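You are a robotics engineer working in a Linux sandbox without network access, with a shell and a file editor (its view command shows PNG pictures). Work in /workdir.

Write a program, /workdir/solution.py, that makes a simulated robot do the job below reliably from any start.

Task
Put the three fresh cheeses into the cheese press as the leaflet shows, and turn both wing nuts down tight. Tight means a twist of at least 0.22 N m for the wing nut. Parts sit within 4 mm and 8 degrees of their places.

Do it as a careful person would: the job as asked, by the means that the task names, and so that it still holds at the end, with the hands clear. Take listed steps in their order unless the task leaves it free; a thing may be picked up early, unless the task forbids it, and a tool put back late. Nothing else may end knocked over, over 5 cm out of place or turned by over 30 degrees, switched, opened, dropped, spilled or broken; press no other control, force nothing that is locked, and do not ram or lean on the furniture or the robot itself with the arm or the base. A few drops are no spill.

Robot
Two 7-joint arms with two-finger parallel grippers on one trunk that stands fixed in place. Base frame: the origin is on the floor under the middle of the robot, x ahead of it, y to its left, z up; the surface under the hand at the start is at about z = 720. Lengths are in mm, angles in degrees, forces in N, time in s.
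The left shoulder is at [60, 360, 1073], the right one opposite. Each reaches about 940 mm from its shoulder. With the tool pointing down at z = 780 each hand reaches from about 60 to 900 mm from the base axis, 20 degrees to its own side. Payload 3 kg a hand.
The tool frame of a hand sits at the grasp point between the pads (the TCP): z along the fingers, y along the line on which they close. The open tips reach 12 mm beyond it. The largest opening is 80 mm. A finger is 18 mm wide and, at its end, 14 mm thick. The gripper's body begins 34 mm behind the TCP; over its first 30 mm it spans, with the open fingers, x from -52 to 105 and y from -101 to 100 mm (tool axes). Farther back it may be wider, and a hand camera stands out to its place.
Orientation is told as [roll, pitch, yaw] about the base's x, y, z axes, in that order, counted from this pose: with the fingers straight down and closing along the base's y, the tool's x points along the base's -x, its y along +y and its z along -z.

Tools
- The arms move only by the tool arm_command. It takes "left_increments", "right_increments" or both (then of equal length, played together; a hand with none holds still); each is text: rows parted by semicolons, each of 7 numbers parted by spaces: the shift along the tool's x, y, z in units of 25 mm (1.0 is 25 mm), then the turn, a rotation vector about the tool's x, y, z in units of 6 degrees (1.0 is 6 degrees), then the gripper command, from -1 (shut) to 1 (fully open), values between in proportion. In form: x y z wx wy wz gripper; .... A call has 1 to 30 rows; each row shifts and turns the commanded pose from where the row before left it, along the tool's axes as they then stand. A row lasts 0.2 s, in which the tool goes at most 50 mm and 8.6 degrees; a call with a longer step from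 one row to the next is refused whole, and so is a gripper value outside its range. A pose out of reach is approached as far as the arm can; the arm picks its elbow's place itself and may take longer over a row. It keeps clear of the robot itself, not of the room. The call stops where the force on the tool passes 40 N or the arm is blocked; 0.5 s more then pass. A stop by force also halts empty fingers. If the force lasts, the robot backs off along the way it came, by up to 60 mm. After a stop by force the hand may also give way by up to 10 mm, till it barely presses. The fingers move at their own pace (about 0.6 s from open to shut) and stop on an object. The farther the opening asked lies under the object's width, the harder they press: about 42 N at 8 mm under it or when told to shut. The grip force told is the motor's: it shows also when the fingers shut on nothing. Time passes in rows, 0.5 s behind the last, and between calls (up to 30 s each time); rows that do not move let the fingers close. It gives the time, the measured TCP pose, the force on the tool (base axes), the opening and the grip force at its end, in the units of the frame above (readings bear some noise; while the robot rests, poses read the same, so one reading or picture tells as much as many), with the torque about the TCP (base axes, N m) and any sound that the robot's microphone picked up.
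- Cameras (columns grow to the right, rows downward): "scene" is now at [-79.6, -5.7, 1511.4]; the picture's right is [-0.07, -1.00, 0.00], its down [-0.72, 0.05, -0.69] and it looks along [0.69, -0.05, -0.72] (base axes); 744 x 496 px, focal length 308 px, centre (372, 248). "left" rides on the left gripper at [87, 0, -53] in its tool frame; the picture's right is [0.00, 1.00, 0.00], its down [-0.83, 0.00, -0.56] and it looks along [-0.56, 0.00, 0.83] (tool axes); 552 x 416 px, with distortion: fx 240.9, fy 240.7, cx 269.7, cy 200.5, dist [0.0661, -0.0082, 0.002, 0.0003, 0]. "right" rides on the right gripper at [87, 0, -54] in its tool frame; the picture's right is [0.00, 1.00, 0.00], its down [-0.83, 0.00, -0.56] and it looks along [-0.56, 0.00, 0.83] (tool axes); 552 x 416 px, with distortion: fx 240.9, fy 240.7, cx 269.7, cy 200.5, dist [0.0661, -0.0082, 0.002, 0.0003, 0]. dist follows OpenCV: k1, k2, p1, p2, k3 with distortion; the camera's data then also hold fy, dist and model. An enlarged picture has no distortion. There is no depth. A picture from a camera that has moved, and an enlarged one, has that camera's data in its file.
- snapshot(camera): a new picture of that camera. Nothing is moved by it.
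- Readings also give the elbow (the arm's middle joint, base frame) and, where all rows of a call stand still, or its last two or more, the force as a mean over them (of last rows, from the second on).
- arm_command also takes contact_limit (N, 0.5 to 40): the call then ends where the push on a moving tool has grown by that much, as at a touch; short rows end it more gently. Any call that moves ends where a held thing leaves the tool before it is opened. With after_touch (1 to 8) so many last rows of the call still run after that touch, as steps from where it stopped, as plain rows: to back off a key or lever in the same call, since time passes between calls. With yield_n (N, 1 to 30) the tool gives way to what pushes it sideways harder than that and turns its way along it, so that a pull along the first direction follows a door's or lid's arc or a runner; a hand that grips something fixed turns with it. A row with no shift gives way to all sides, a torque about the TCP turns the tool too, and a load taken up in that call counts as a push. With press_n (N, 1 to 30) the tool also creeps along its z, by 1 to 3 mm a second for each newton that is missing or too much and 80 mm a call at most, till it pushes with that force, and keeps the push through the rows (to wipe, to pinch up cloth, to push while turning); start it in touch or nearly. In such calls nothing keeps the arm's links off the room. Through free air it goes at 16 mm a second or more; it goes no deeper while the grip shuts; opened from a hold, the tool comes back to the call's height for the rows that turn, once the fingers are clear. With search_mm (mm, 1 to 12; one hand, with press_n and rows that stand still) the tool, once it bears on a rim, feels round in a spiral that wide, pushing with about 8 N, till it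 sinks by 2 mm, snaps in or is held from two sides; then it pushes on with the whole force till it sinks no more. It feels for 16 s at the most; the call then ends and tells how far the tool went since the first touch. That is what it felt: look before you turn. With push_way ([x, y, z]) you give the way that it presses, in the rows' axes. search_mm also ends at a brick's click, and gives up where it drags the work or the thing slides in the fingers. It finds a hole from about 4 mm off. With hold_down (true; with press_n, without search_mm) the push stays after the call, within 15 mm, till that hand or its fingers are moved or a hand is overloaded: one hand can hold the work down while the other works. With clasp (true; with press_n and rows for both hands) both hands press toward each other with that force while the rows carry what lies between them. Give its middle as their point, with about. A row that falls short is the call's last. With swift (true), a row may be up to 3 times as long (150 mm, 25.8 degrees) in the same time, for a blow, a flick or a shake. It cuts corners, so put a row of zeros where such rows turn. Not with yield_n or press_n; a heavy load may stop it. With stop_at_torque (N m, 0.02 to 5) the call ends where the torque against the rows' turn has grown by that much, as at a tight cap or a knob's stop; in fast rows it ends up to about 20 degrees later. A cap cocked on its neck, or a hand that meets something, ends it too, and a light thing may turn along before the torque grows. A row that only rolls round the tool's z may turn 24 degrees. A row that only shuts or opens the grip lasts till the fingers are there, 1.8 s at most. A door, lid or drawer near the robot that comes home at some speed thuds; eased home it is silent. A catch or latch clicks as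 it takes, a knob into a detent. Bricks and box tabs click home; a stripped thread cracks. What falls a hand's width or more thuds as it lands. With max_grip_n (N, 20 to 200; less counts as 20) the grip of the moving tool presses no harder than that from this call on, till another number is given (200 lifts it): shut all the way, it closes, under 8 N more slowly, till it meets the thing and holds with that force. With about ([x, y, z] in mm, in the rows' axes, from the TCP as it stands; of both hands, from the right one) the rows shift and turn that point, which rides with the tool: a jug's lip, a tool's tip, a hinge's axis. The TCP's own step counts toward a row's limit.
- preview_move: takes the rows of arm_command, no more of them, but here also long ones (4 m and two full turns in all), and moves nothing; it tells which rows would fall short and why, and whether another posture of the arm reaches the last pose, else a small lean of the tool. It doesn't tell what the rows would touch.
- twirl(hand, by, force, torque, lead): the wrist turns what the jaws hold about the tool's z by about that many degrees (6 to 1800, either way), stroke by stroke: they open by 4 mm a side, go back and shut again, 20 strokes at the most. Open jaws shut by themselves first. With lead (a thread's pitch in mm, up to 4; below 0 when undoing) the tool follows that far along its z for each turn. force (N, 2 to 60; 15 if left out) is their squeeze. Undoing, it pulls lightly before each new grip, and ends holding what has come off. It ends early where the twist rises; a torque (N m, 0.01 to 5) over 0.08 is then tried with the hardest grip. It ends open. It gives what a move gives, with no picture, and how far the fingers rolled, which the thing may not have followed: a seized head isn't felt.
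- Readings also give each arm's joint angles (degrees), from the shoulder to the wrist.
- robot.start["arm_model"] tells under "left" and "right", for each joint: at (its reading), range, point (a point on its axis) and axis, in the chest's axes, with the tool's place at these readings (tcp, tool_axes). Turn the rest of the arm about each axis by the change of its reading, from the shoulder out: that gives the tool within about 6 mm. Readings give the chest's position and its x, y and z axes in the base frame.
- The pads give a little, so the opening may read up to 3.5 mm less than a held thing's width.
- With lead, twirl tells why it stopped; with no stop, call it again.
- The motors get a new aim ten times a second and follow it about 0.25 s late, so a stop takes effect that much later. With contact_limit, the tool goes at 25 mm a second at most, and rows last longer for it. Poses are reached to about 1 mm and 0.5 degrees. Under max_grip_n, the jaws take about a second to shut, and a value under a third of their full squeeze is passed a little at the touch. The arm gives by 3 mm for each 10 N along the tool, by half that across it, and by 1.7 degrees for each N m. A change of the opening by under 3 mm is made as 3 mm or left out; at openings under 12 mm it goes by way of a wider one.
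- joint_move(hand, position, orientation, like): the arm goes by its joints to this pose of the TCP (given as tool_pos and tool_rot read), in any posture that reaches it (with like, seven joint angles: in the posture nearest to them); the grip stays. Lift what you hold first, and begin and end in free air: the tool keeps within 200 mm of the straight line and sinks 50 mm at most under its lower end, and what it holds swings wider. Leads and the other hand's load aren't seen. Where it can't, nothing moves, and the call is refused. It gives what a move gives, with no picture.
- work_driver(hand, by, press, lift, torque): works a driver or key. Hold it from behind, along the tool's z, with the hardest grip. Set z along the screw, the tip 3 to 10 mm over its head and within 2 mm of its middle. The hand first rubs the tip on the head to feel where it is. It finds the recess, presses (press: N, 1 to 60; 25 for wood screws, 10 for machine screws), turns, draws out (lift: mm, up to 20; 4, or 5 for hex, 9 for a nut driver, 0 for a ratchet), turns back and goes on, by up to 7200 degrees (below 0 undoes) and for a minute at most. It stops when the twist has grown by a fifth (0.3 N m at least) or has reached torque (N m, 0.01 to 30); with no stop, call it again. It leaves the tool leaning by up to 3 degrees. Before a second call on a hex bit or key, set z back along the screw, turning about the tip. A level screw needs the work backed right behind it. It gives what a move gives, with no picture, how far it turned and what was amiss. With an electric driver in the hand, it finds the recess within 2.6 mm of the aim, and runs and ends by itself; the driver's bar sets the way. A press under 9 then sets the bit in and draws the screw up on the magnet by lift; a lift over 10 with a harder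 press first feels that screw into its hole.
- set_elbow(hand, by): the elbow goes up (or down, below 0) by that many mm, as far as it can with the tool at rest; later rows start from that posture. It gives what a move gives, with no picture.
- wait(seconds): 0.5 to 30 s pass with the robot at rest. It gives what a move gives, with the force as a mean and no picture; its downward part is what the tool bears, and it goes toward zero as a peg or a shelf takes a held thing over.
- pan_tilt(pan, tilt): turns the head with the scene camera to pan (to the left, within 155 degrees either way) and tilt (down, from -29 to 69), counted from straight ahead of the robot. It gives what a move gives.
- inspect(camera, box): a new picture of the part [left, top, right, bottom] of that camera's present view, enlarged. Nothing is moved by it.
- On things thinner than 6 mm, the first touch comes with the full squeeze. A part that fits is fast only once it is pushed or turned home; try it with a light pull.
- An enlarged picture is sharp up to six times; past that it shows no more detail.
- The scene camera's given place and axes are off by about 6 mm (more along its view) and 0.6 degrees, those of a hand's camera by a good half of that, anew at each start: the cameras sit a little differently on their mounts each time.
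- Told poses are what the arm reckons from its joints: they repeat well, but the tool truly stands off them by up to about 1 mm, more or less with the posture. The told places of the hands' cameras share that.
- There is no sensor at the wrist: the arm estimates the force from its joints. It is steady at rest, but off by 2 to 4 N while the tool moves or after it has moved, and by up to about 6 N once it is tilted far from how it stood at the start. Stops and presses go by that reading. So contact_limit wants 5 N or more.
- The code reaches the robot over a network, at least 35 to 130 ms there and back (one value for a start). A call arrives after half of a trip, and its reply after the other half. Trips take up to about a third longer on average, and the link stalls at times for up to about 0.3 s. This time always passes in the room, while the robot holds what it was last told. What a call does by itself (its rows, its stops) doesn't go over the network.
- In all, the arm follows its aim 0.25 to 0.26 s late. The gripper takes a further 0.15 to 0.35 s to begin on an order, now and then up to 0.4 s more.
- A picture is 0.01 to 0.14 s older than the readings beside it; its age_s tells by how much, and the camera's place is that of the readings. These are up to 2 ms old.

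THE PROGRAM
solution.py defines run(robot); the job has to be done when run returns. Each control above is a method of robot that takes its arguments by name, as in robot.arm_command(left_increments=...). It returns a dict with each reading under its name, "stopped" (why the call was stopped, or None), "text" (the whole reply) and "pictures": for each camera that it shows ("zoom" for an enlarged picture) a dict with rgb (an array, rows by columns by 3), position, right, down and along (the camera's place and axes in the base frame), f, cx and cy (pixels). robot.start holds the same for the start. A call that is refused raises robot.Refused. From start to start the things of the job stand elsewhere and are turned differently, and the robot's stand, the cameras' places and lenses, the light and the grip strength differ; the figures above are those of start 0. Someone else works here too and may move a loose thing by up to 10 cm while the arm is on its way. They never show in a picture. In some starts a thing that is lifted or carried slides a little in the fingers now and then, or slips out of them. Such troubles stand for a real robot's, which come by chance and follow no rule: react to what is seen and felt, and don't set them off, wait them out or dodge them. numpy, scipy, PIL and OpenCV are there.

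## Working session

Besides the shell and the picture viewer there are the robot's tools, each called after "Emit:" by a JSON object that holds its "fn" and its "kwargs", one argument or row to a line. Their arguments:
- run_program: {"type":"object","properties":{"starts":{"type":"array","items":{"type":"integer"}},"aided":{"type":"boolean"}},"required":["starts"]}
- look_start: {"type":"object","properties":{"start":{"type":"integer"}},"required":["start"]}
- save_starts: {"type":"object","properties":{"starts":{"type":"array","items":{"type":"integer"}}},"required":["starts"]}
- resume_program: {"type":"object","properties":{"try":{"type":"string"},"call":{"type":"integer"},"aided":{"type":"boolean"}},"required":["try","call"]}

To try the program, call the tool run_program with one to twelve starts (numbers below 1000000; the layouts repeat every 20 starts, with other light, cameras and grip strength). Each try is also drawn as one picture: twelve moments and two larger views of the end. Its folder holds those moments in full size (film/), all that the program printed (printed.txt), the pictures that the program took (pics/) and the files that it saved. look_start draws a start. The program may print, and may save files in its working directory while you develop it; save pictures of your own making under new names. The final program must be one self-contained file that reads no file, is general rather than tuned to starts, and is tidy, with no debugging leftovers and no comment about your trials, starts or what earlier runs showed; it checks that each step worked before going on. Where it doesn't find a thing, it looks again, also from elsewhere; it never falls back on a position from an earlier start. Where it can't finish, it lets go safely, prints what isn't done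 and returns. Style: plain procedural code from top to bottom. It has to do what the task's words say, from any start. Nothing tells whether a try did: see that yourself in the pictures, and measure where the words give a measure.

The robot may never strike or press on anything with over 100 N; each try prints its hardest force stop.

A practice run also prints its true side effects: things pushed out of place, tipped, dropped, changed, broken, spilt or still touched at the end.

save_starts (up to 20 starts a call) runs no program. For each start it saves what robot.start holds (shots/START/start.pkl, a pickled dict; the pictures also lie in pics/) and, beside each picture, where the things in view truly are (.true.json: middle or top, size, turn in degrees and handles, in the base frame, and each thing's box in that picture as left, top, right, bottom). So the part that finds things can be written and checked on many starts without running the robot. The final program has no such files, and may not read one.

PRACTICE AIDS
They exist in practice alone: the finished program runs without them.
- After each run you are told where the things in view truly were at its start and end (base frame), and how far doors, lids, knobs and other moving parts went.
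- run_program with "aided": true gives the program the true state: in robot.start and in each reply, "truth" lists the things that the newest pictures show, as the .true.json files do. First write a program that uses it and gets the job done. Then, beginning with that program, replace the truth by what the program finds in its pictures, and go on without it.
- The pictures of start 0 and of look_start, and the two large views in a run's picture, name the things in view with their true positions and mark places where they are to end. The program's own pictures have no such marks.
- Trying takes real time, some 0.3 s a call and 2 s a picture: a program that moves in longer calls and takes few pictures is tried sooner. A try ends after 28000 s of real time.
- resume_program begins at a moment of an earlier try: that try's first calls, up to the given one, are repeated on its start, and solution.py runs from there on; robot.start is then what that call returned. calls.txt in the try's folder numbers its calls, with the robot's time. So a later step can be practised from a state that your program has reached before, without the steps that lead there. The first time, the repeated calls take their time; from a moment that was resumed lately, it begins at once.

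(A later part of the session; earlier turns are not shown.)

```bash
cd /workdir; cat src/p3_motion.py src/p5_find.py
```

```text
# ---------------------------------------------------------------- arms

SHOULDER = {hand: np.array([60.0, 360.0 * SIDE[hand], 1073.0]) for hand in HANDS}
UPPER_ARM, FOREARM, LONGEST_STRETCH, STEEPEST = 327.0, 393.0, 712.0, 62.0
WRIST_MIDDLE, WRIST_TRAVEL = 45.0, 164.0
RESTING_JOINTS = [-21, -30, 0, 150, 0, 60, -21]


def command(name, **arguments):
    """Calls the robot and keeps its newest readings."""
    try:
        reply = getattr(world.robot, name)(**arguments)
    except world.robot.Refused as refusal:
        raise Trouble(f"the robot refused {name}: {refusal}")
    if "left_tool_pos" in reply:
        world.reading = reply
        for thing in world.things:
            if thing.hand and (squeezing(thing.hand) or reply["stopped"]):
                thing.pose = tool(thing.hand) @ thing.grasp
    return reply


def tool(hand):
    pose = shift(world.reading[hand + "_tool_pos"])
    pose[:3, :3] = Rotation.from_euler("xyz", world.reading[hand + "_tool_rot"], degrees=True).as_matrix()
    return pose @ DOWN


def opening(hand):
    return world.reading[hand + "_gripper_width"]


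def squeezing(hand):
    return world.reading[hand + "_finger_force"] > 0.8 and opening(hand) > 2


def load_of(hand):
    return next((thing for thing in world.things if thing.hand == hand), None)


def nearer_hand(point):
    return min(HANDS, key=lambda hand: norm(point - SHOULDER[hand]))


def attitude(hand, pose):
    """The tool's swing from straight down, its yaw, and the wrist's roll from the middle of its travel."""
    swing = turn_between(-Z, pose[:3, 2])
    easy = heading(pose[:3, 3] - SHOULDER[hand]) - SIDE[hand] * WRIST_MIDDLE
    roll = wrap(heading(-(turn(-swing) @ pose)[:3, 0]) - easy)
    return swing, easy + roll, roll


def wrist(hand, pose):
    """Where the wrist's middle lies for a pose of the tool."""
    back = apply(pose, -207 * Z)
    inward = apply(turn(turn_between(-Z, pose[:3, 2])), unit((SHOULDER[hand] - back) * (1, 1, 0)))
    return back + 88 * inward


def stretch(hand, pose):
    return norm(wrist(hand, pose) - SHOULDER[hand])


def forearm_skin(hand, pose):
    """Points over the table on the end of the forearm, which bulges toward the robot's middle."""
    reach = wrist(hand, pose) - SHOULDER[hand]
    left = unit(np.cross(Z, reach))
    cosine = (reach @ reach + FOREARM ** 2 - UPPER_ARM ** 2) / (2 * FOREARM * norm(reach))
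    along = apply(turn((np.degrees(np.arccos(min(1, cosine))) + 12) * left), unit(reach))
    axis = unit(np.cross(along, pose[:3, 2]))
    axis *= np.sign(axis @ left)
    centre = apply(pose, -207 * Z) + 88 * np.cross(axis, pose[:3, 2])
    points = centre + FOREARM_SKIN @ np.array([along, -SIDE[hand] * axis, np.cross(along, axis)])
    return points[apply(inv(world.middle), points)[:, 0] > -225]


def glide(hand, start, end, step=40.0, angle=8.0):
    """Poses along a straight line, eased at both ends, that keep the wrist within its travel."""
    (swing, yaw, _), (last_swing, last_yaw, _) = attitude(hand, start), attitude(hand, end)
    way = end[:3, 3] - start[:3, 3]
    count = int(np.ceil(max(norm(way) / step, (norm(last_swing - swing) + abs(last_yaw - yaw)) / angle)))
    weights = np.r_[0.5, np.ones(count - 1), 0.5] if count > 2 else np.ones(max(count, 1))
    return [shift(start[:3, 3] + share * way) @ turn(swing + share * (last_swing - swing))
            @ turn((yaw + share * (last_yaw - yaw)) * Z) @ DOWN
            for share in np.cumsum(weights) / weights.sum()]


def rows_along(hand, poses):
    grip = world.jaws[hand] / 40 - 1
    steps = [inv(a) @ b for a, b in zip(poses, poses[1:])]
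    rows = [(*step[:3, 3] / 25, *turn_of(step) / 6, grip) for step in steps]
    return {hand + "_increments": ";".join(" ".join(f"{value:.4f}" for value in row) for row in rows)}


def follow(hand, path, **options):
    """Plays a list of poses; returns why the arm stopped early, or None."""
    poses = [tool(hand)] + path
    for first in range(0, len(path), 30):
        stopped = command("arm_command", **rows_along(hand, poses[first:first + 31]), **options)["stopped"]
        if stopped:
            return stopped
    if norm((tool(hand) - poses[-1])[:3, 3]) > 3:
        command("wait", seconds=1)
    return None


def move(hand, goal, step=40.0, **options):
    return follow(hand, glide(hand, tool(hand), goal, step), **options)


def settle(hand, goal, within=0.35):
    """Steps up to a pose until the arm reads as standing on it."""
    for _ in range(4):
        error = inv(tool(hand)) @ goal
        if norm(error[:3, 3]) < within and norm(turn_of(error)) < 0.6 * within:
            break
        move(hand, goal, 10)


def in_reach(hand, goals):
    """Asks the robot whether the arm can pass through these poses."""
    poses = [tool(hand)]
    for goal in goals:
        poses += glide(hand, poses[-1], goal, 400, 50)
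    poses = poses if len(poses) <= 31 else poses[:1] + poses[:0:-2][::-1]
    try:
        return "fall short" not in command("preview_move", **rows_along(hand, poses))["text"]
    except Trouble:
        return False


def set_jaws(hand, width, force=200):
    world.jaws[hand] = width
    command("arm_command", **rows_along(hand, [np.eye(4)] * 4), max_grip_n=force)


# ---------------------------------------------------------------- room for the hand

def gaps_around(points, ignore=()):
    """The least gap from some points to the table and to each thing near them; there is no room under the beam."""
    gaps = [points[:, 2].min() - world.table]
    for thing in world.things:
        if thing.hand is None and not any(thing is other for other in ignore):
            near = norm(points - middle(thing.kind, thing.pose), axis=1) < RADIUS[thing.kind] + 40
            near &= points[:, 2] < world.table + {"board": 50, "leaflet": 305}.get(thing.kind, 200)
            if thing.kind == "beam" and thing.placed:
                gaps.append(box_gap(apply(inv(thing.pose), points), (-16, -148, -BEAM_SEAT), (16, 148, 18)).min())
            elif near.any():
                gaps.append(gap_to(thing, points[near]).min())
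    return np.array(gaps)


def pose_cost(hand, pose, width, ignore=(), finger_room=0.4):
    """How awkward a pose is for a hand: infinite where it is out of reach or would touch something."""
    swing = 180 - lean(pose)
    if swing > STEEPEST:
        return np.inf
    fingers, body = (apply(pose, skin) for skin in hand_skin(round(width)))
    if min(fingers[:, 2].min() - finger_room, body[:, 2].min() - 4) < world.table:
        return np.inf
    roll = attitude(hand, pose)[2]
    spare_reach, spare_roll = LONGEST_STRETCH - stretch(hand, pose), WRIST_TRAVEL - 12 - abs(roll)
    if spare_reach < 0 or spare_roll < 0:
        return np.inf
    body = np.vstack([body, forearm_skin(hand, pose)]) if swing > 5 else body
    finger_gaps, body_gaps = gaps_around(fingers, ignore), gaps_around(body)
    if finger_gaps.min() < finger_room or body_gaps.min() < 4:
        return np.inf
    low = body[body[:, 2] < world.table + 220]
    beyond = np.max(np.abs(apply(inv(world.middle), low)[:, :2] - (-100, 0)) - (230, 560), initial=0)
    return (np.exp(-finger_gaps / 3).sum() + 4 * np.exp(-body_gaps / 7).sum() + beyond / 40
            + np.exp(-spare_reach / 12) + np.exp(-spare_roll / 20) + abs(roll) / 600 + (swing / 50) ** 2)


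def free_room(hand, pose, ignore=()):
    """The least gap between the hand, with what it holds, and the things around."""
    points = list(hand_skin(round(opening(hand))))
    load = load_of(hand)
    if load:
        points.append(apply(load.grasp, fixed_edges(load.kind)[:, :3]))
    return gaps_around(np.vstack([apply(pose, np.vstack(points)), forearm_skin(hand, pose)]), ignore).min()


def route(hand, goal):
    """The corners of the lowest level way to a pose that passes over everything."""
    start = tool(hand)
    wanted = min(14, free_room(hand, start) - 1, free_room(hand, goal) - 1)
    lowest = max(start[2, 3], goal[2, 3], world.table + 105 * (norm((goal - start)[:2, 3]) > 30))
    for height in np.arange(lowest, max(lowest + 1, world.table + 320), 15):
        corners = [shift((height - pose[2, 3]) * Z) @ pose for pose in (start, goal)]
        if all(free_room(hand, pose) >= wanted for pose in glide(hand, *corners, 20, 10)):
            break
    return corners + [goal]


def height_for(hand, pose, room):
    """The least height at which the hand, turned as in a pose, has this much room."""
    height = world.table + 20
    while height < world.table + 320:
        lacking = room - free_room(hand, shift((height - pose[2, 3]) * Z) @ pose)
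        if lacking <= 0:
            break
        height += max(lacking, 4)
    return height


def skim(hand, corners):
    """Poses through some corners, each as low as the things on the way allow."""
    poses = corners[:1] + [pose for leg in zip(corners, corners[1:]) for pose in glide(hand, *leg, 18, 5)]
    steps = np.arange(len(poses))
    rooms = np.minimum(free_room(hand, poses[0]) + 4 * steps, free_room(hand, poses[-1]) + 4 * steps[::-1])
    heights = np.array([height_for(hand, pose, min(room - 1, 14)) for pose, room in zip(poses, rooms)])
    heights[[0, -1]] = np.maximum(heights[[0, -1]], (poses[0][2, 3], poses[-1][2, 3]))
    heights = (heights[:, None] - 25 * np.abs(steps[:, None] - steps).clip(1) + 25).max(0)
    return [shift((height - pose[2, 3]) * Z) @ pose for pose, height in zip(poses, heights)]


def low_route(hand, goal):
    """The corners of a way that carries a load low, straight on or by a lane in front of the press."""
    start = tool(hand)
    ways = [skim(hand, [start, goal])]
    for lane in (-50, -90) if norm((goal - start)[:2, 3]) > 60 else ():
        first, last = (shift(min(0, lane - apply(inv(world.middle), pose[:3, 3])[0]) * world.middle[:3, 0]) @ pose
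                       for pose in (start, goal))
        ways += [skim(hand, [start, last, goal]), skim(hand, [start, first, last, goal])]
    return min(ways, key=lambda way: sum((pose[2, 3] - world.table - 20) ** 2 for pose in way)) + [goal]


def check_load(hand):
    load = load_of(hand)
    if load and not squeezing(hand):
        lose(load, f"the {load.kind} has slipped out of the {hand} hand")


def go_towards(hand, goal):
    """Takes the hand through free air towards a pose; returns whether it has arrived."""
    path = [tool(hand)]
    for corner in (low_route if load_of(hand) else route)(hand, goal):
        if not np.allclose(corner, path[-1], atol=1e-3):
            path += glide(hand, path[-1], corner, 34 if load_of(hand) else 40)
    stopped = follow(hand, path[1:])
    check_load(hand)
    if stopped:
        move(hand, shift(30 * Z) @ tool(hand))
    error = inv(tool(hand)) @ goal
    return norm(error[:3, 3]) < 5 and norm(turn_of(error)) < 3


def travel(hand, goal):
    if not (go_towards(hand, goal) or go_towards(hand, goal)):
        raise Trouble(f"the {hand} hand does not get to its place")


def park(hand):
    """Takes the hand out of the way, and undoes the twist that the arm gathers as it works."""
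    goal = shift((430, 500 * SIDE[hand], 1020)) @ DOWN
    if norm((goal - tool(hand))[:3, 3]) > 15:
        if not go_towards(hand, goal):
            go_towards(hand, goal)
        if np.abs(np.subtract(world.reading[hand + "_joint angles"], RESTING_JOINTS)).max() > 20:
            move(hand, shift(max(0, (goal - tool(hand))[2, 3]) * Z) @ tool(hand))
            command("joint_move", hand=hand, position=goal[:3, 3].tolist(), orientation=[0, 0, 0],
                    like=RESTING_JOINTS)


# ---------------------------------------------------------------- finding things

PARTS = {"mould": 3, "cheese": 3, "follower": 3, "nut": 2}
BLUE_TO_RED = {"mould": (0.84, 1.8), "cheese": (0.62, 1.2), "follower": (0.3, 0.76), "nut": (0.1, 0.56)}


@lru_cache(maxsize=None)
def stances(kind, fallen=False):
    """The ways in which a thing may rest, with its middle over the origin."""
    if kind == "nut":
        usual, rare = ((90, 0), (90, 20), (90, -20), (125, 0), (0, 0)), ((180, 0), (65, 0), (90, 45), (90, -45))
        turns = [turn(yaw * Z) @ turn(tip * X) @ turn(roll * Z)
                 for yaw in range(0, 360, 15) for tip, roll in (rare if fallen else usual)]
    elif kind in ("bed", "board", "leaflet"):
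        turns = [turn(yaw * Z) for yaw in np.arange(-20, 21, 2.0)]
    elif kind == "beam":
        turns = [turn(yaw * Z) for yaw in np.arange(-90, 90, 1.5) if fallen == (abs(yaw) > 16)]
    elif fallen:
        tips = {"mould": (90,), "cheese": (90,), "follower": (115,)}[kind]
        turns = [turn(tip * bearing(yaw)) for tip in tips for yaw in range(0, 360, 15)] + [turn(180 * X)]
    else:
        turns = [np.eye(4)] + [turn(tip * bearing(yaw)) for tip, step in ((11, 45), (21, 30))
                               for yaw in range(0, 360, step)]
    foot = {"bed": 10, "beam": 22, "board": 0, "leaflet": 0, "nut": 3}.get(kind, 6)
    return [shift((foot + HEIGHT[kind] / 2) * Z) @ rotation @ shift(-HEIGHT[kind] / 2 * Z) for rotation in turns]


def right_colour(kind, pose, view):
    """Whether the picture is as blue, relative to red, as the part should be."""
    colours = sample(view.rgb, project(view, apply(pose, inner_points(kind)))[None])[0] + 1.0
    least, most = BLUE_TO_RED.get(kind, (0, np.inf))
    return least < np.median(colours[:, 2] / colours[:, 0]) < most


def scan(kind, poses, view, centre, extent, cell=50.0, grain=1.0, floor=0.0):
    """The best matches of a shape's poses over a stretch of the table, one for each place."""
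    matches = []
    for offset in product(*(np.arange(-np.ceil(half / cell - 0.5), half / cell + 0.5) * cell for half in extent)):
        spot = shift((*centre[:2] + offset, world.table + floor))
        if in_picture(view, project(view, middle(kind, spot @ poses[0])), -10):
            matches += slide(kind, [spot @ pose for pose in poses], view, 0.55 * cell, grain)[:1]
    distinct = []
    for match in sorted(matches, key=lambda match: -match[0]):
        if all(norm(middle(kind, match[1]) - middle(kind, other[1])) > 12 for other in distinct):
            distinct.append(match)
    return distinct


def best_fit(kind, poses, views, reach, spread=(4, 4, 4, 8, 8, 8), ignore=(), tries=4, grain=1.0):
    """Of the poses that match the first view best within reach, the one that all views bear out best."""
    fits = []
    for _, pose in slide(kind, poses, views[0], reach, grain)[:tries]:
        if len(views) > 1:
            pose, _ = refine(kind, pose, views[:1], spread, ignore, (3, 2, 1.5))
        pose, score = refine(kind, pose, views, spread, ignore)
        upturned = kind in ("mould", "follower") and lean(pose) > 135
        fits.append((pose, score * right_colour(kind, pose, views[0]) * (1 - 0.25 * upturned)))
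    return best(fits)


def resting_at(kind, point, fallen=False, floor=0.0):
    turns = stances(kind) + stances(kind, True) * fallen
    return [shift((*point[:2], world.table + floor)) @ stance for stance in turns]


def sightings(kind, views, half, fallen, floor=0.0):
    """Places around the first view's spot where a part of this kind may lie, as (merit, pose)."""
    view, found = views[0], []
    rough = stances(kind)[::5 if kind == "nut" else 1] + stances(kind, True)[::4 if kind == "nut" else 2] * fallen
    for match, pose in scan(kind, rough, view, view.spot, (half, half), floor=floor)[:10]:
        if match > 0.2 and right_colour(kind, pose, view) and not taken(kind, pose):
            pose, score = best_fit(kind, resting_at(kind, middle(kind, pose), fallen, floor), views, 14, tries=3)
            whole = len(seen_edges(kind, pose, view)) / len(facing_edges(kind, pose, view))
            found.append((match + score * np.sqrt(whole), pose))
    return found


def taken(kind, pose):
    """Whether a known part already stands there, or the place lies behind the leaflet's foot."""
    centre = middle(kind, pose)
    rivals = [thing for thing in world.things if thing.kind == kind or thing.kind in PARTS and not thing.placed]
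    for rival in rivals:
        if norm(middle(rival.kind, rival.pose) - centre) < 0.6 * (RADIUS[kind] + RADIUS[rival.kind]):
            return True
    return any(gap_to(leaflet, centre) < 8 for leaflet in things_of("leaflet"))


def search(kind, view, centre, extent, tries=2):
    """The best fit of a long thing anywhere in a stretch of the table."""
    matches = scan(kind, stances(kind), view, np.array(centre), extent, 80, 1.4)[:tries]
    return best(refine(kind, pose, [view], level(10, 3), spans=COARSE) for _, pose in matches)


def overviews():
    """Pictures of the middle of the table: from the head, then from each hand."""
    centre = np.array([720.0, 0, world.table + 40])
    yield picture_of("scene", centre, 330)
    for hand in HANDS:
        yield look(hand, centre, 330, 420, np.array([-0.6, 0.3 * SIDE[hand], 1]))
        park(hand)


def bed_views(bed):
    """Two pictures of each half of the bed, by the hand on that side."""
    views = []
    for hand in HANDS:
        side = SIDE[hand]
        park(OTHER[hand])
        views.append(look(hand, apply(bed, (-55, 60 * side, 30)), 130, 300, np.array([-0.3, 0.2 * side, 1])))
        views.append(look(hand, apply(bed, (0, 80 * side, 70)), 95, 260, np.array([-0.7, 0.5 * side, 1])))
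    return views


def fit_bed(rough, views, reach):
    ignore = things_of("bed")
    pose = slide("bed", [rough @ turn(yaw * Z) for yaw in range(-6, 7)], views[0], reach)[0][1]
    return best(refine("bed", pose @ shift((x, y, 0)), views, level(4, 2), ignore)
                for x, y in product((0, -5, 5), repeat=2))


def find_press():
    """Finds the bed, the beam, the board under them and the leaflet behind them."""
    for overview in overviews():
        rough, score = search("bed", overview, (770, 0), (140, 220))
        if score > 0.35:
            views = bed_views(rough)
            bed, score = fit_bed(rough, views, 40)
            if score > 0.2:
                break
    else:
        raise Trouble("the bed of the press is not in sight")
    world.things = [make_thing("bed", bed)]
    aim = turn_about(overview.eye, turn_between(unit(bed[:3, 3] - overview.eye), unit(rough[:3, 3] - overview.eye)))
    seen, _ = fit_edges(lambda at, view: facing_edges("bed", at, view), aim @ bed, overview.eye, [overview],
                        (4, 4, 4, 0.6, 0.6, 0.6), COARSE)
    overview.pose = bed @ inv(seen) @ overview.pose
    overview.eye = overview.pose[:3, 3]
    beam, _ = search("beam", overview, apply(bed, -120 * X), (100, 100))
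    beam, score = best(refine("beam", beam @ shift(y * Y), views[::2], level(4, 2)) for y in range(-12, 13, 4))
    if score < 0.2:
        raise Trouble("the beam is not in sight")
    world.middle = shift((0, 0, world.table - beam[2, 3])) @ beam @ shift(72 * X)
    world.things += [make_thing("beam", beam), make_thing("board", world.middle)]
    for hand in HANDS:
        park(hand)
    behind = picture_of("scene", np.array([950.0, -150, world.table + 130]), 330)
    leaflet, score = search("leaflet", behind, (1030, -150), (120, 280), 3)
    if score < 0.35:
        leaflet = shift((0, 0, world.table - bed[2, 3])) @ bed @ shift(190 * X)
    world.things.append(make_thing("leaflet", leaflet))


def find_bed_again():
    """Measures the bed anew; what sits in it has gone along."""
    bed = the("bed")
    pose, score = fit_bed(bed.pose, bed_views(bed.pose), 30)
    if score < 0.2:
        rough, _ = search("bed", picture_of("scene", bed.pose[:3, 3], 330), bed.pose[:2, 3], (120, 120))
        pose, score = fit_bed(rough, bed_views(rough), 40)
    if score < 0.2:
        raise Trouble("the bed of the press is not in sight")
    move_bed(pose)


def find_beam(point):
    """Looks from both sides for the beam, however it lies around a point, and then closely at its ends."""
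    spot, views = np.array([*point[:2], world.table + 30]), []
    for hand in HANDS:
        park(OTHER[hand])
        views.append(look(hand, spot, 260, 380, np.array([-0.4, 0.3 * SIDE[hand], 1])))
    poses = stances("beam") + stances("beam", True)[::2]
    rough, _ = best(refine("beam", pose, views, (10, 10, 10, 3, 0.1, 3), spans=COARSE, axes=pose)
                    for view, floor in product(views, (-16, 30, 95))
                    for _, pose in scan("beam", poses, view, spot, (100, 100), 70, 1.4, floor)[:5])
    views = [view for y in RODS for view in look_twice(apply(rough, (0, 0.85 * y, 9)), 65, 210)]
    flat = [shift((*rough[:2, 3], world.table + floor)) @ turn(heading(rough[:3, 0]) * Z) for floor in (0, 10, 22)]
    askew, score = best(refine("beam", shift(up * Z) @ rough @ turn(tip * X), views, (4, 4, 4, 3, 4, 2), axes=rough)
                        for up, tip in product((0, -6, 6), (0, 3, -3)))
    pose, score = best([(askew, score - 0.06)] + [refine("beam", start, views, level(4, 2)) for start in flat])
    if score < 0.38:
        raise Trouble("the beam is not in sight")
    world.things.append(make_thing("beam", respin("beam", pose, pose)))


def move_bed(pose):
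    change = pose @ inv(the("bed").pose)
    for thing in world.things:
        if thing.placed or thing.kind == "bed":
            thing.pose = change @ thing.pose


def missing():
    return [kind for kind in PARTS if len(things_of(kind)) < PARTS[kind]]


def take_stock(views, fallen, least):
    """Adds the missing parts that these pictures show."""
    for kind in missing():
        found = [sighting for view in views for sighting in sightings(kind, [view], 125, fallen)]
        for merit, pose in sorted(found, key=lambda sighting: -sighting[0]):
            if merit > least and kind in missing() and not taken(kind, pose):
                world.things.append(make_thing(kind, respin(kind, pose, pose)))


def tile(spot):
    hand = nearer_hand(spot)
    park(OTHER[hand])
    view = look(hand, spot, 135, 320)
    view.spot = spot
    return view


def survey():
    """Looks over the board and the table around it until all parts are found."""
    spots = [(-90, 440), (90, 440), (90, 230), (-90, 230), (-120, 0),
             (-90, -230), (90, -230), (90, -440), (-90, -440)]
    views = [tile(apply(world.middle, (x, y, 25))) for x, y in spots]
    board = the("board")
    board.pose, _ = refine("board", board.pose, views, level(4, 1))
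    take_stock(views, False, 0.72)
    take_stock(views, True, 0.62)


def find_on_press(kind, point):
    """Looks from two sides for a part that may have dropped into a seat, or onto the press at any height."""
    spot = np.array([*point[:2], world.table + 80])
    views, found = look_twice(spot, 115, 280), []
    for y in RECESSES if kind in SEAT else ():
        pose = the("bed").pose @ shift((0, y, SEAT[kind]))
        if not taken(kind, pose):
            pose, score = refine(kind, pose, views, (2, 2, 2, 4, 4, 4))
            found.append((0.35 + score, pose))
    for pair, floor in product((views, views[::-1]), range(35, 156, 20)):
        pair[0].spot = spot
        found += sightings(kind, pair, 75, True, floor)
    merit, pose = max(found, key=lambda sighting: sighting[0], default=(0, None))
    if merit > 0.8:
        world.things.append(make_thing(kind, respin(kind, pose, pose)))


def over_bed(point, margin=0):
    return (np.abs(apply(inv(the("bed").pose), point)[:2]) < (48 + margin, 148 + margin)).all()


def find_again(kind, point):
    """Looks for a missing part around the place where it was, and then everywhere."""
    spot, bed = np.array([*point[:2], world.table + 25]), the("bed").pose
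    if over_bed(spot, 15):
        find_on_press(kind, apply(bed, np.clip(apply(inv(bed), spot)[1], -100, 100) * Y))
    for offset in (0 * X, -90 * X + 90 * Y, -90 * X - 90 * Y, 90 * X):
        if kind in missing():
            take_stock([tile(spot + offset)], True, 0.66)
    if kind in missing():
        survey()
    for y in (-80, 80):
        if kind in missing():
            find_on_press(kind, apply(bed, y * Y))


def respin(kind, pose, like):
    """Of the poses in which a shape looks the same, the one nearest to another pose."""
    if kind in ("cheese", "beam") and pose[:3, 2] @ (Z - 0.5 * X + 0.2 * like[:3, 2]) < 0:
        pose = pose @ turn_about(HEIGHT[kind] / 2 * Z, 180 * X)
    spin = heading((inv(pose) @ like)[:3, 0])
    return pose @ turn((180 * round(spin / 180) if kind in ("beam", "nut") else spin) * Z)


def drop_to_rest(kind, pose):
    """How far a part is over the table or the board, wherever it comes nearest."""
    points = apply(inv(the("board").pose), apply(pose, fixed_edges(kind)[:, :3]))
    over = ((points[:, None, :2] > BOARD_BOXES[:, 0, :2] + 1.5) & (points[:, None, :2] < BOARD_BOXES[:, 1, :2] - 1.5))
    return (points[:, 2] - (over.all(2) * BOARD_BOXES[:, 1, 2]).max(1)).min()


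def examine(thing, views):
    """Measures from close by how a loose part lies."""
    kind, centre = thing.kind, middle(thing.kind, thing.pose)
    known = kind == "beam" or kind == "nut" and len(views) == 1
    spread = (2, 2, 0.1, 0.5, 0.5, 2) if known else (4, 4, 4, 8, 8, 8)
    pose, score = refine(kind, thing.pose, views, spread, [thing])
    if not known and (score < 0.6 or len(views) > 1):
        floor = centre[2] - middle(kind, stances(kind)[0])[2] - world.table
        poses = resting_at(kind, centre, True, floor * (floor > 20))
        pose, score = best([(pose, score), best_fit(kind, poses, views, 20, spread, [thing], 8)])
    if score < 0.45:
        lose(thing, f"a {kind} is not where it was")
    if kind == "nut" and not known and abs(drop_to_rest(kind, pose)) < 4.5:
        pose = shift(-drop_to_rest(kind, pose) * Z) @ pose
    thing.pose = respin(kind, pose, thing.pose)


def look_twice(point, radius, distance):
    """Two pictures of a point from either side, by the nearer hand."""
    hand = nearer_hand(point)
    park(OTHER[hand])
    inward = heading(SHOULDER[hand] - point)
    return [look(hand, point, radius, distance, Z + 0.65 * bearing(inward + side)) for side in (50, -50)]


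def study(thing):
    radius = RADIUS[thing.kind]
    examine(thing, look_twice(middle(thing.kind, thing.pose), radius + 14, radius + 136))
```

```bash
cd /workdir; cat src/p7_steps.py src/p8_nuts.py src/p9_main.py
```

```text
# ---------------------------------------------------------------- the steps of the leaflet

def beyond_reach(bed):
    """By how much the farther rod stands too far for a hand that points straight down."""
    rods = [apply(bed, y * Y) for y in RODS]
    return max(norm((rod - SHOULDER[nearer_hand(rod)])[:2]) for rod in rods) - 785


def clear_beam_away():
    """Lays the beam in front of the board, while there is still room for the hand between it and the press."""
    beam = the("beam")
    if gap_to(the("bed"), beam.pose[:3, 3]) < 105:
        hand = pick([beam], standing_places(beam))
        if hand:
            set_aside(hand)


def draw_bed_near():
    """Slides the empty bed a little on its board, if a rod is out of reach."""
    bed = the("bed")
    if beyond_reach(bed.pose) < 3:
        return
    rim = np.vstack([outline([(48, 148, z), (-48, 148, z), (-48, -148, z), (48, -148, z)], 5) for z in (8, 20, 32)])
    options = []
    for x, y, yaw in product(range(0, -41, -5), range(-30, 31, 10), range(-10, 11, 2)):
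        goal = shift((x, y, 0)) @ bed.pose @ turn(yaw * Z)
        way = norm((goal - world.bed_start)[:2, 3])
        if way < 42 and gaps_around(apply(goal, rim[:, :3]), [bed]).min() > 5:
            options.append((max(beyond_reach(goal), -10) + way / 6 + abs(yaw) / 3, goal))
    grips = cheapest_first((pose_cost(hand, bed.pose @ hold, 30), hand, hold) for hand in HANDS
                           for hold in (shift((-39.5, 0, BED_TOP + 8)) @ turn(yaw * Z) @ DOWN for yaw in (90, -90)))
    if not options or not grips:
        raise Trouble("the bed cannot be drawn within reach")
    goal, (_, hand, hold) = cheapest_first(options)[0][1], grips[0]
    park(OTHER[hand])
    set_jaws(hand, 30)
    travel(hand, shift(30 * Z) @ bed.pose @ hold)
    fit_base(bed, picture_of(hand, apply(bed.pose, BED_TOP * Z), 70))
    move(hand, bed.pose @ hold, 4, contact_limit=8)
    set_jaws(hand, 0)
    move(hand, goal @ inv(bed.pose) @ tool(hand), 2.5)
    set_jaws(hand, 28)
    move(hand, shift(60 * Z) @ tool(hand), 12)
    bed.pose = goal
    find_bed_again()


def place_for(kind, y):
    """The seat of a part, at the recess or the rod that lies y along the bed."""
    bed = the("bed")
    if kind == "mould":
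        return make_place(bed, shift((0, y, RECESS_FLOOR)), BED_TOP - RECESS_FLOOR)
    if kind == "beam":
        return make_place(bed, shift(BEAM_SEAT * Z), ROD_TOP - BEAM_SEAT, -20, 180)
    if kind == "nut":
        return make_place(bed, shift((0, y, NUT_SEAT)), ROD_TOP - NUT_SEAT)
    mould = min(things_of("mould", True), key=lambda mould: norm(mould.pose[:3, 3] - apply(bed.pose, y * Y)))
    height = SEAT[kind] - SEAT["mould"]
    return make_place(mould, shift(height * Z), HEIGHT["mould"] - height, HEIGHT["mould"] - height + 2.5)


def set_aside(hand):
    if not any(put(hand, places) for places in places_aside(load_of(hand))):
        raise Trouble(f"the {hand} hand finds no place for what it holds")


def awkwardness(part, point):
    """How hard a part would be to get at if it lay at a point: hemmed in, far off or near the table's edge."""
    others = [thing for thing in world.things if thing is not part and thing.kind != "board" and not thing.placed]
    hemmed = sum(max(0, 70 - gap_to(thing, np.append(point[:2], world.table + 20))) for thing in others)
    far = min(norm((point - SHOULDER[hand])[:2]) for hand in HANDS)
    return hemmed + max(0, far - 680) / 2 + 2 * max(0, -150 - apply(inv(world.middle), point)[0])


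def pushes(part, way, length):
    """(cost, hand, first pose) for the ways in which the shut fingertips can push a part along a direction."""
    centre, tips, found = middle(part.kind, part.pose), hand_skin(0)[0], []
    ground = apply(part.pose, fixed_edges(part.kind)[:, :3])[:, 2].min()
    swings = [0 * Z] + [swing * bearing(side) for swing in (15, 30, 45) for side in range(0, 360, 45)]
    for swing, yaw, aside in product(swings, range(0, 360, 45), (0, 10, -10)):
        pose = shift(centre + aside * np.cross(Z, way)) @ turn(swing) @ turn((heading(way) + yaw) * Z) @ DOWN
        pose = shift((ground + 3 - apply(pose, tips)[:, 2].min()) * Z) @ pose
        while (gap := gap_to(part, apply(pose, tips)).min()) < 5:
            pose = shift((gap - 7) * way) @ pose
        for hand in HANDS:
            cost = abs(aside) / 10 + max(0, -5 * pose[:3, 2] @ way)
            for step in (0 * Z, length * way, length / 2 * way, 35 * Z, 70 * Z):
                cost += pose_cost(hand, shift(step) @ pose, 0, [part]) if np.isfinite(cost) else 0
            found.append((cost, hand, pose))
    return cheapest_first(found)


def nudge(part, length=40):
    """Pushes a part that no grip gets at towards more room."""
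    points, centre = apply(part.pose, inner_points(part.kind)) + 2 * Z, middle(part.kind, part.pose)
    options = []
    for way in map(bearing, range(0, 360, 30)):
        if all(gaps_around(points + step * way, [part]).min() > 0 for step in range(10, length, 10)):
            drawback = awkwardness(part, centre + length * way)
            options += [(drawback + cost / 3, hand, pose, way) for cost, hand, pose in pushes(part, way, length)[:2]]
    for _, hand, pose, way in cheapest_first(options):
        park(OTHER[hand])
        if in_reach(hand, [shift(70 * Z) @ pose, pose, shift(length * way) @ pose]):
            set_jaws(hand, 0, 20)
            travel(hand, shift(35 * Z) @ pose)
            if not move(hand, pose, 4, contact_limit=7):
                move(hand, shift(length * way) @ pose, 3, contact_limit=8)
            move(hand, shift(60 * Z - 8 * way) @ tool(hand), 12)
            lose(part, f"no grip gets at the {part.kind}, so it was pushed into the open")


def fetch(kind, place):
    """Lifts a loose part with a hold that brings it to its place; one that has dropped on the press comes first.

    A part that lies awkwardly is first stood on a free spot, or at least laid there, and gripped anew.
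    """
    parts = [part for part in things_of(kind, False) if over_bed(part.pose[:3, 3])] or things_of(kind, False)
    if not parts:
        raise Trouble(f"no loose {kind} is left")
    plain = [part for part in parts if part.kind != "nut" and lean(part.pose) < 25]
    hand = pick(plain, [place])
    if hand:
        return hand
    part = min(parts, key=lambda part: lean(part.pose))
    for _ in range(6):
        if part.kind != "beam":
            study(part)
        hand = pick([part], [place])
        if hand:
            return hand
        hand = next(filter(None, (pick([part], places) for places in places_aside(part))), None)
        if hand is None:
            break
        set_aside(hand)
    nudge(part)
    raise Trouble(f"no {part.kind} can be brought to its place")


def on_seat(kind, pose, seated):
    x, y, z = (pose - seated)[:3, 3]
    return np.hypot(x, y) < 6 and abs(z) < 3.5 and lean(pose) < {"mould": 4, "beam": 3}.get(kind, 9)


def sits_right(hand, part):
    """Whether the pictures show a part on its seat; if not, it is taken to be where they show it."""
    kind, seated, centre = part.kind, part.pose, middle(part.kind, part.pose)
    views = [picture_of(hand, centre, RADIUS[kind] + 20)]
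    for side in (40, -40, None):
        raised = [shift(up * Z) @ seated for up in ((0,) if len(views) == 1 else range(0, 61, 6))]
        pose, score = best(refine(kind, start, views, (2, 2, 2, 4, 4, 4), [part]) for start in raised)
        if score > 0.4 and on_seat(kind, pose, seated):
            return True
        if side:
            way = Z + 0.5 * bearing(heading(SHOULDER[hand] - centre) + side)
            views.append(look(hand, centre, RADIUS[kind] + 30, 130 + RADIUS[kind], way))
    if score < 0.4:
        lose(part, f"the {kind} is not seen on its seat")
    part.pose = pose
    return False


def put_in(kind, y=0):
    """Brings a mould, a cheese, a follower or the beam to its seat, unless one has dropped into it."""
    place = place_for(kind, y)
    for part, recess in product(things_of(kind, False), RECESSES):
        part.placed |= on_seat(kind, part.pose, seat(place_for(kind, recess)))
    if any(norm((part.pose - seat(place))[:3, 3]) < 10 for part in things_of(kind, True)):
        return
    hand = fetch(kind, place)
    part = load_of(hand)
    if not put(hand, [place]):
        raise Trouble(f"the {kind} does not go down to its seat")
    part.placed = sits_right(hand, part)
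    if not part.placed:
        raise Trouble(f"the {kind} does not sit right")


# ---------------------------------------------------------------- screwing the wing nuts

PITCH, PAST_WINGS, LOOSE_HEIGHT = 1.25, 52, 1.2
TWIST = 0.5


def roll(hand, by, step=22.5, **options):
    """Turns the tool about its own axis, clockwise as seen from above; returns why it stopped early, or None."""
    count = max(1, int(np.ceil(abs(by) / step)))
    poses = [turn(by * row / count * Z) for row in range(count + 1)]
    return command("arm_command", **rows_along(hand, poses), **options)["stopped"]


def roll_left(hand, pose):
    """How far the wrist can still turn clockwise."""
    return attitude(hand, pose)[2] + WRIST_TRAVEL - 20


def wound_back(hand, pose, spin_step):
    """The pose, spun about its axis so that it leaves the wrist the most room to turn clockwise."""
    spun = [pose @ turn(spin * Z) for spin in range(0, 360, spin_step)]
    return max(spun, key=lambda pose: roll_left(hand, pose) * (roll_left(hand, pose) < 2 * WRIST_TRAVEL - 38))


def over_seat(nut):
    return apply(inv(the("bed").pose), nut.pose[:3, 3])[2] - NUT_SEAT


def on_rod(nut, place):
    return norm((nut.pose - seat(place))[:2, 3]) < 4 and -4 < over_seat(nut) < place.entry + 1


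def centre_on_rod(nut, place):
    spin = heading((inv(seat(place)) @ nut.pose)[:3, 0])
    nut.pose = seat(place) @ shift(over_seat(nut) * Z) @ turn(spin * Z)


def catch_thread(hand, place):
    """Sets the held nut on a rod and turns it until a light pull no longer lifts it; returns whether it is fast."""
    nut = load_of(hand)
    for _ in range(3):
        if not on_rod(nut, place):
            pose = wound_back(hand, seat(place) @ inv(nut.grasp), 10)
            move(hand, line_up(hand, place, inv(seat(place)) @ pose), 1.5, contact_limit=5)
        for _ in range(3):
            if over_seat(nut) > 9:
                roll(hand, 30, 6, press_n=4)
        if over_seat(nut) > 11:
            roll(hand, 0, press_n=8, search_mm=3)
        if over_seat(nut) < 11:
            roll(hand, roll_left(hand, tool(hand)), 15, press_n=4, stop_at_torque=TWIST)
        check_load(hand)
        if move(hand, shift(18 * Z) @ tool(hand), 1, contact_limit=6) and over_seat(nut) < 11:
            return True
    return False


def take_hub(hand, nut):
    """Opens past the wings, winds the wrist back and grips the nut's hub, with the fingers just behind its wings."""
    pose = wound_back(hand, nut.pose @ HUB, 180)
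    if opening(hand) < PAST_WINGS - 3:
        set_jaws(hand, PAST_WINGS)
    back = roll_left(hand, tool(hand)) - roll_left(hand, pose)
    if abs(back) > 8:
        roll(hand, back)
    move(hand, pose, 5, contact_limit=10)
    set_jaws(hand, 0, 35)
    if not squeezing(hand) or opening(hand) > 24:
        leave_nut(hand)
        raise Trouble("the fingers have missed the nut's hub")


def leave_nut(hand):
    set_jaws(hand, PAST_WINGS)
    move(hand, shift(50 * Z) @ tool(hand), 12)


def stroke(hand, nut, most, step, **options):
    """Grips a nut anew and turns it on; returns how far the hand went, and whether the twist stopped it."""
    take_hub(hand, nut)
    before = tool(hand)
    stopped = roll(hand, min(most, roll_left(hand, before)), step, stop_at_torque=TWIST, **options)
    turned = roll_left(hand, before) - roll_left(hand, tool(hand))
    followed = max(0, turned - 12) if stopped else turned
    nut.pose = nut.pose @ shift(-PITCH * followed / 360 * Z) @ turn(-followed * Z)
    return turned, bool(stopped)


def run_down(hand, nut):
    """Spins a nut down to just over the beam."""
    while over_seat(nut) > LOOSE_HEIGHT:
        if stroke(hand, nut, 180, 22.5, press_n=3)[1]:
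            break


def see_on_rod(hand, nut):
    """Brings the open hand over a nut on its rod, and measures how high the nut stands and how it is turned."""
    park(OTHER[hand])
    set_jaws(hand, PAST_WINGS)
    travel(hand, shift(40 * Z) @ wound_back(hand, nut.pose @ HUB, 180))
    view = picture_of(hand, middle("nut", nut.pose), 42)
    poses = [nut.pose @ turn(spin * Z) for spin in range(-90, 90, 10)]
    pose, score = best_fit("nut", poses, [view], 12, (2, 2, 1.5, 0.1, 0.1, 5), [nut])
    if score < 0.45:
        raise Trouble("the nut is not seen on its rod")
    nut.pose = pose


def start_nut(y):
    """Brings a nut onto a rod, unless one has dropped onto it, and spins it down."""
    place = place_for("nut", y)
    if any(on_rod(nut, place) for nut in things_of("nut", True)):
        return
    nut = next((nut for nut in things_of("nut", False) if on_rod(nut, place) and lean(nut.pose) < 20), None)
    if nut:
        hand = nearer_hand(nut.pose[:3, 3])
        centre_on_rod(nut, place)
        see_on_rod(hand, nut)
        take_hub(hand, nut)
        nut.hand, nut.grasp = hand, inv(tool(hand)) @ nut.pose
    else:
        hand = fetch("nut", place)
        nut = load_of(hand)
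    if not catch_thread(hand, place):
        raise Trouble("the nut does not take the thread")
    look_at_load(hand)
    move_bed(shift((nut.pose - seat(place))[:3, 3] * (1, 1, 0)) @ the("bed").pose)
    centre_on_rod(nut, place)
    nut.hand, nut.placed = None, True
    run_down(hand, nut)
    leave_nut(hand)


def tighten():
    """Turns the nuts down by turns, until neither gives way to the twist any more."""
    firm = 0
    for nut in sorted(things_of("nut"), key=lambda nut: nut.pose[1, 3]) * 10:
        hand = nearer_hand(nut.pose[:3, 3])
        see_on_rod(hand, nut)
        if over_seat(nut) > LOOSE_HEIGHT + 1:
            run_down(hand, nut)
        turned, stopped = stroke(hand, nut, 120, 4)
        firm = firm + 1 if stopped and turned < 24 and over_seat(nut) < 3 else 0
        if not stopped:
            stroke(hand, nut, 120, 4)
        leave_nut(hand)
        if firm == 2:
            return
    raise Trouble("the nuts do not come tight")


# ---------------------------------------------------------------- the job

def get_ready():
    for hand in HANDS:
        park(hand)
    for hand in HANDS:
        calibrate(hand)
    find_press()
    world.bed_start = the("bed").pose


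def find_parts():
    survey()
    if missing():
        raise Trouble(f"a {missing()[0]} is not in sight")


def recover(setbacks):
    """Empties the hands and looks for whatever has gone astray; after several setbacks, also for the press."""
    for hand in HANDS:
        if load_of(hand):
            check_load(hand)
            set_aside(hand)
    for hand in HANDS:
        park(hand)
        set_jaws(hand, 80)
    if things_of("leaflet"):
        if setbacks % 3 == 0:
            find_bed_again()
        if not things_of("beam"):
            find_beam(world.lost_at)
        for kind in missing():
            find_again(kind, world.lost_at)
        if missing():
            raise Trouble(f"a {missing()[0]} is not in sight")


def withdraw(hand):
    """Sets down what the hand still holds, and takes the hand clear of the press."""
    try:
        if load_of(hand):
            move(hand, shift((world.table + 10 - tool(hand)[2, 3]) * Z) @ tool(hand), 5, contact_limit=6)
            let_go(hand)
        park(hand)
    except Trouble as trouble:
        print(trouble)


def plan():
    """The steps of the job, as (name, action)."""
    steps = [("find the press", get_ready), ("find the parts", find_parts),
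             ("clear the beam away", clear_beam_away), ("draw the bed near", draw_bed_near)]
    steps += [(f"put the {where} {kind} in", partial(put_in, kind, y)) for kind in ("mould", "cheese", "follower")
              for where, y in (("right", RECESSES[0]), ("left", RECESSES[2]), ("middle", RECESSES[1]))]
    steps += [("put the beam on", partial(put_in, "beam"))]
    steps += [(f"start the {where} nut", partial(start_nut, y)) for where, y in zip(("right", "left"), RODS)]
    return steps + [("tighten the nuts", tighten)]


def run(robot):
    begin(robot)
    steps, setbacks = plan(), 0
    while steps and setbacks < 10:
        try:
            if setbacks:
                recover(setbacks)
            steps[0][1]()
            steps, setbacks = steps[1:], 0
        except Trouble as trouble:
            print(f"{steps[0][0]}: {trouble}")
            setbacks += 1
    for hand in HANDS:
        withdraw(hand)
    if steps:
        print("Not done: " + ", ".join(name for name, _ in steps))
    else:
        print("The press is filled and both nuts are tight.")
```

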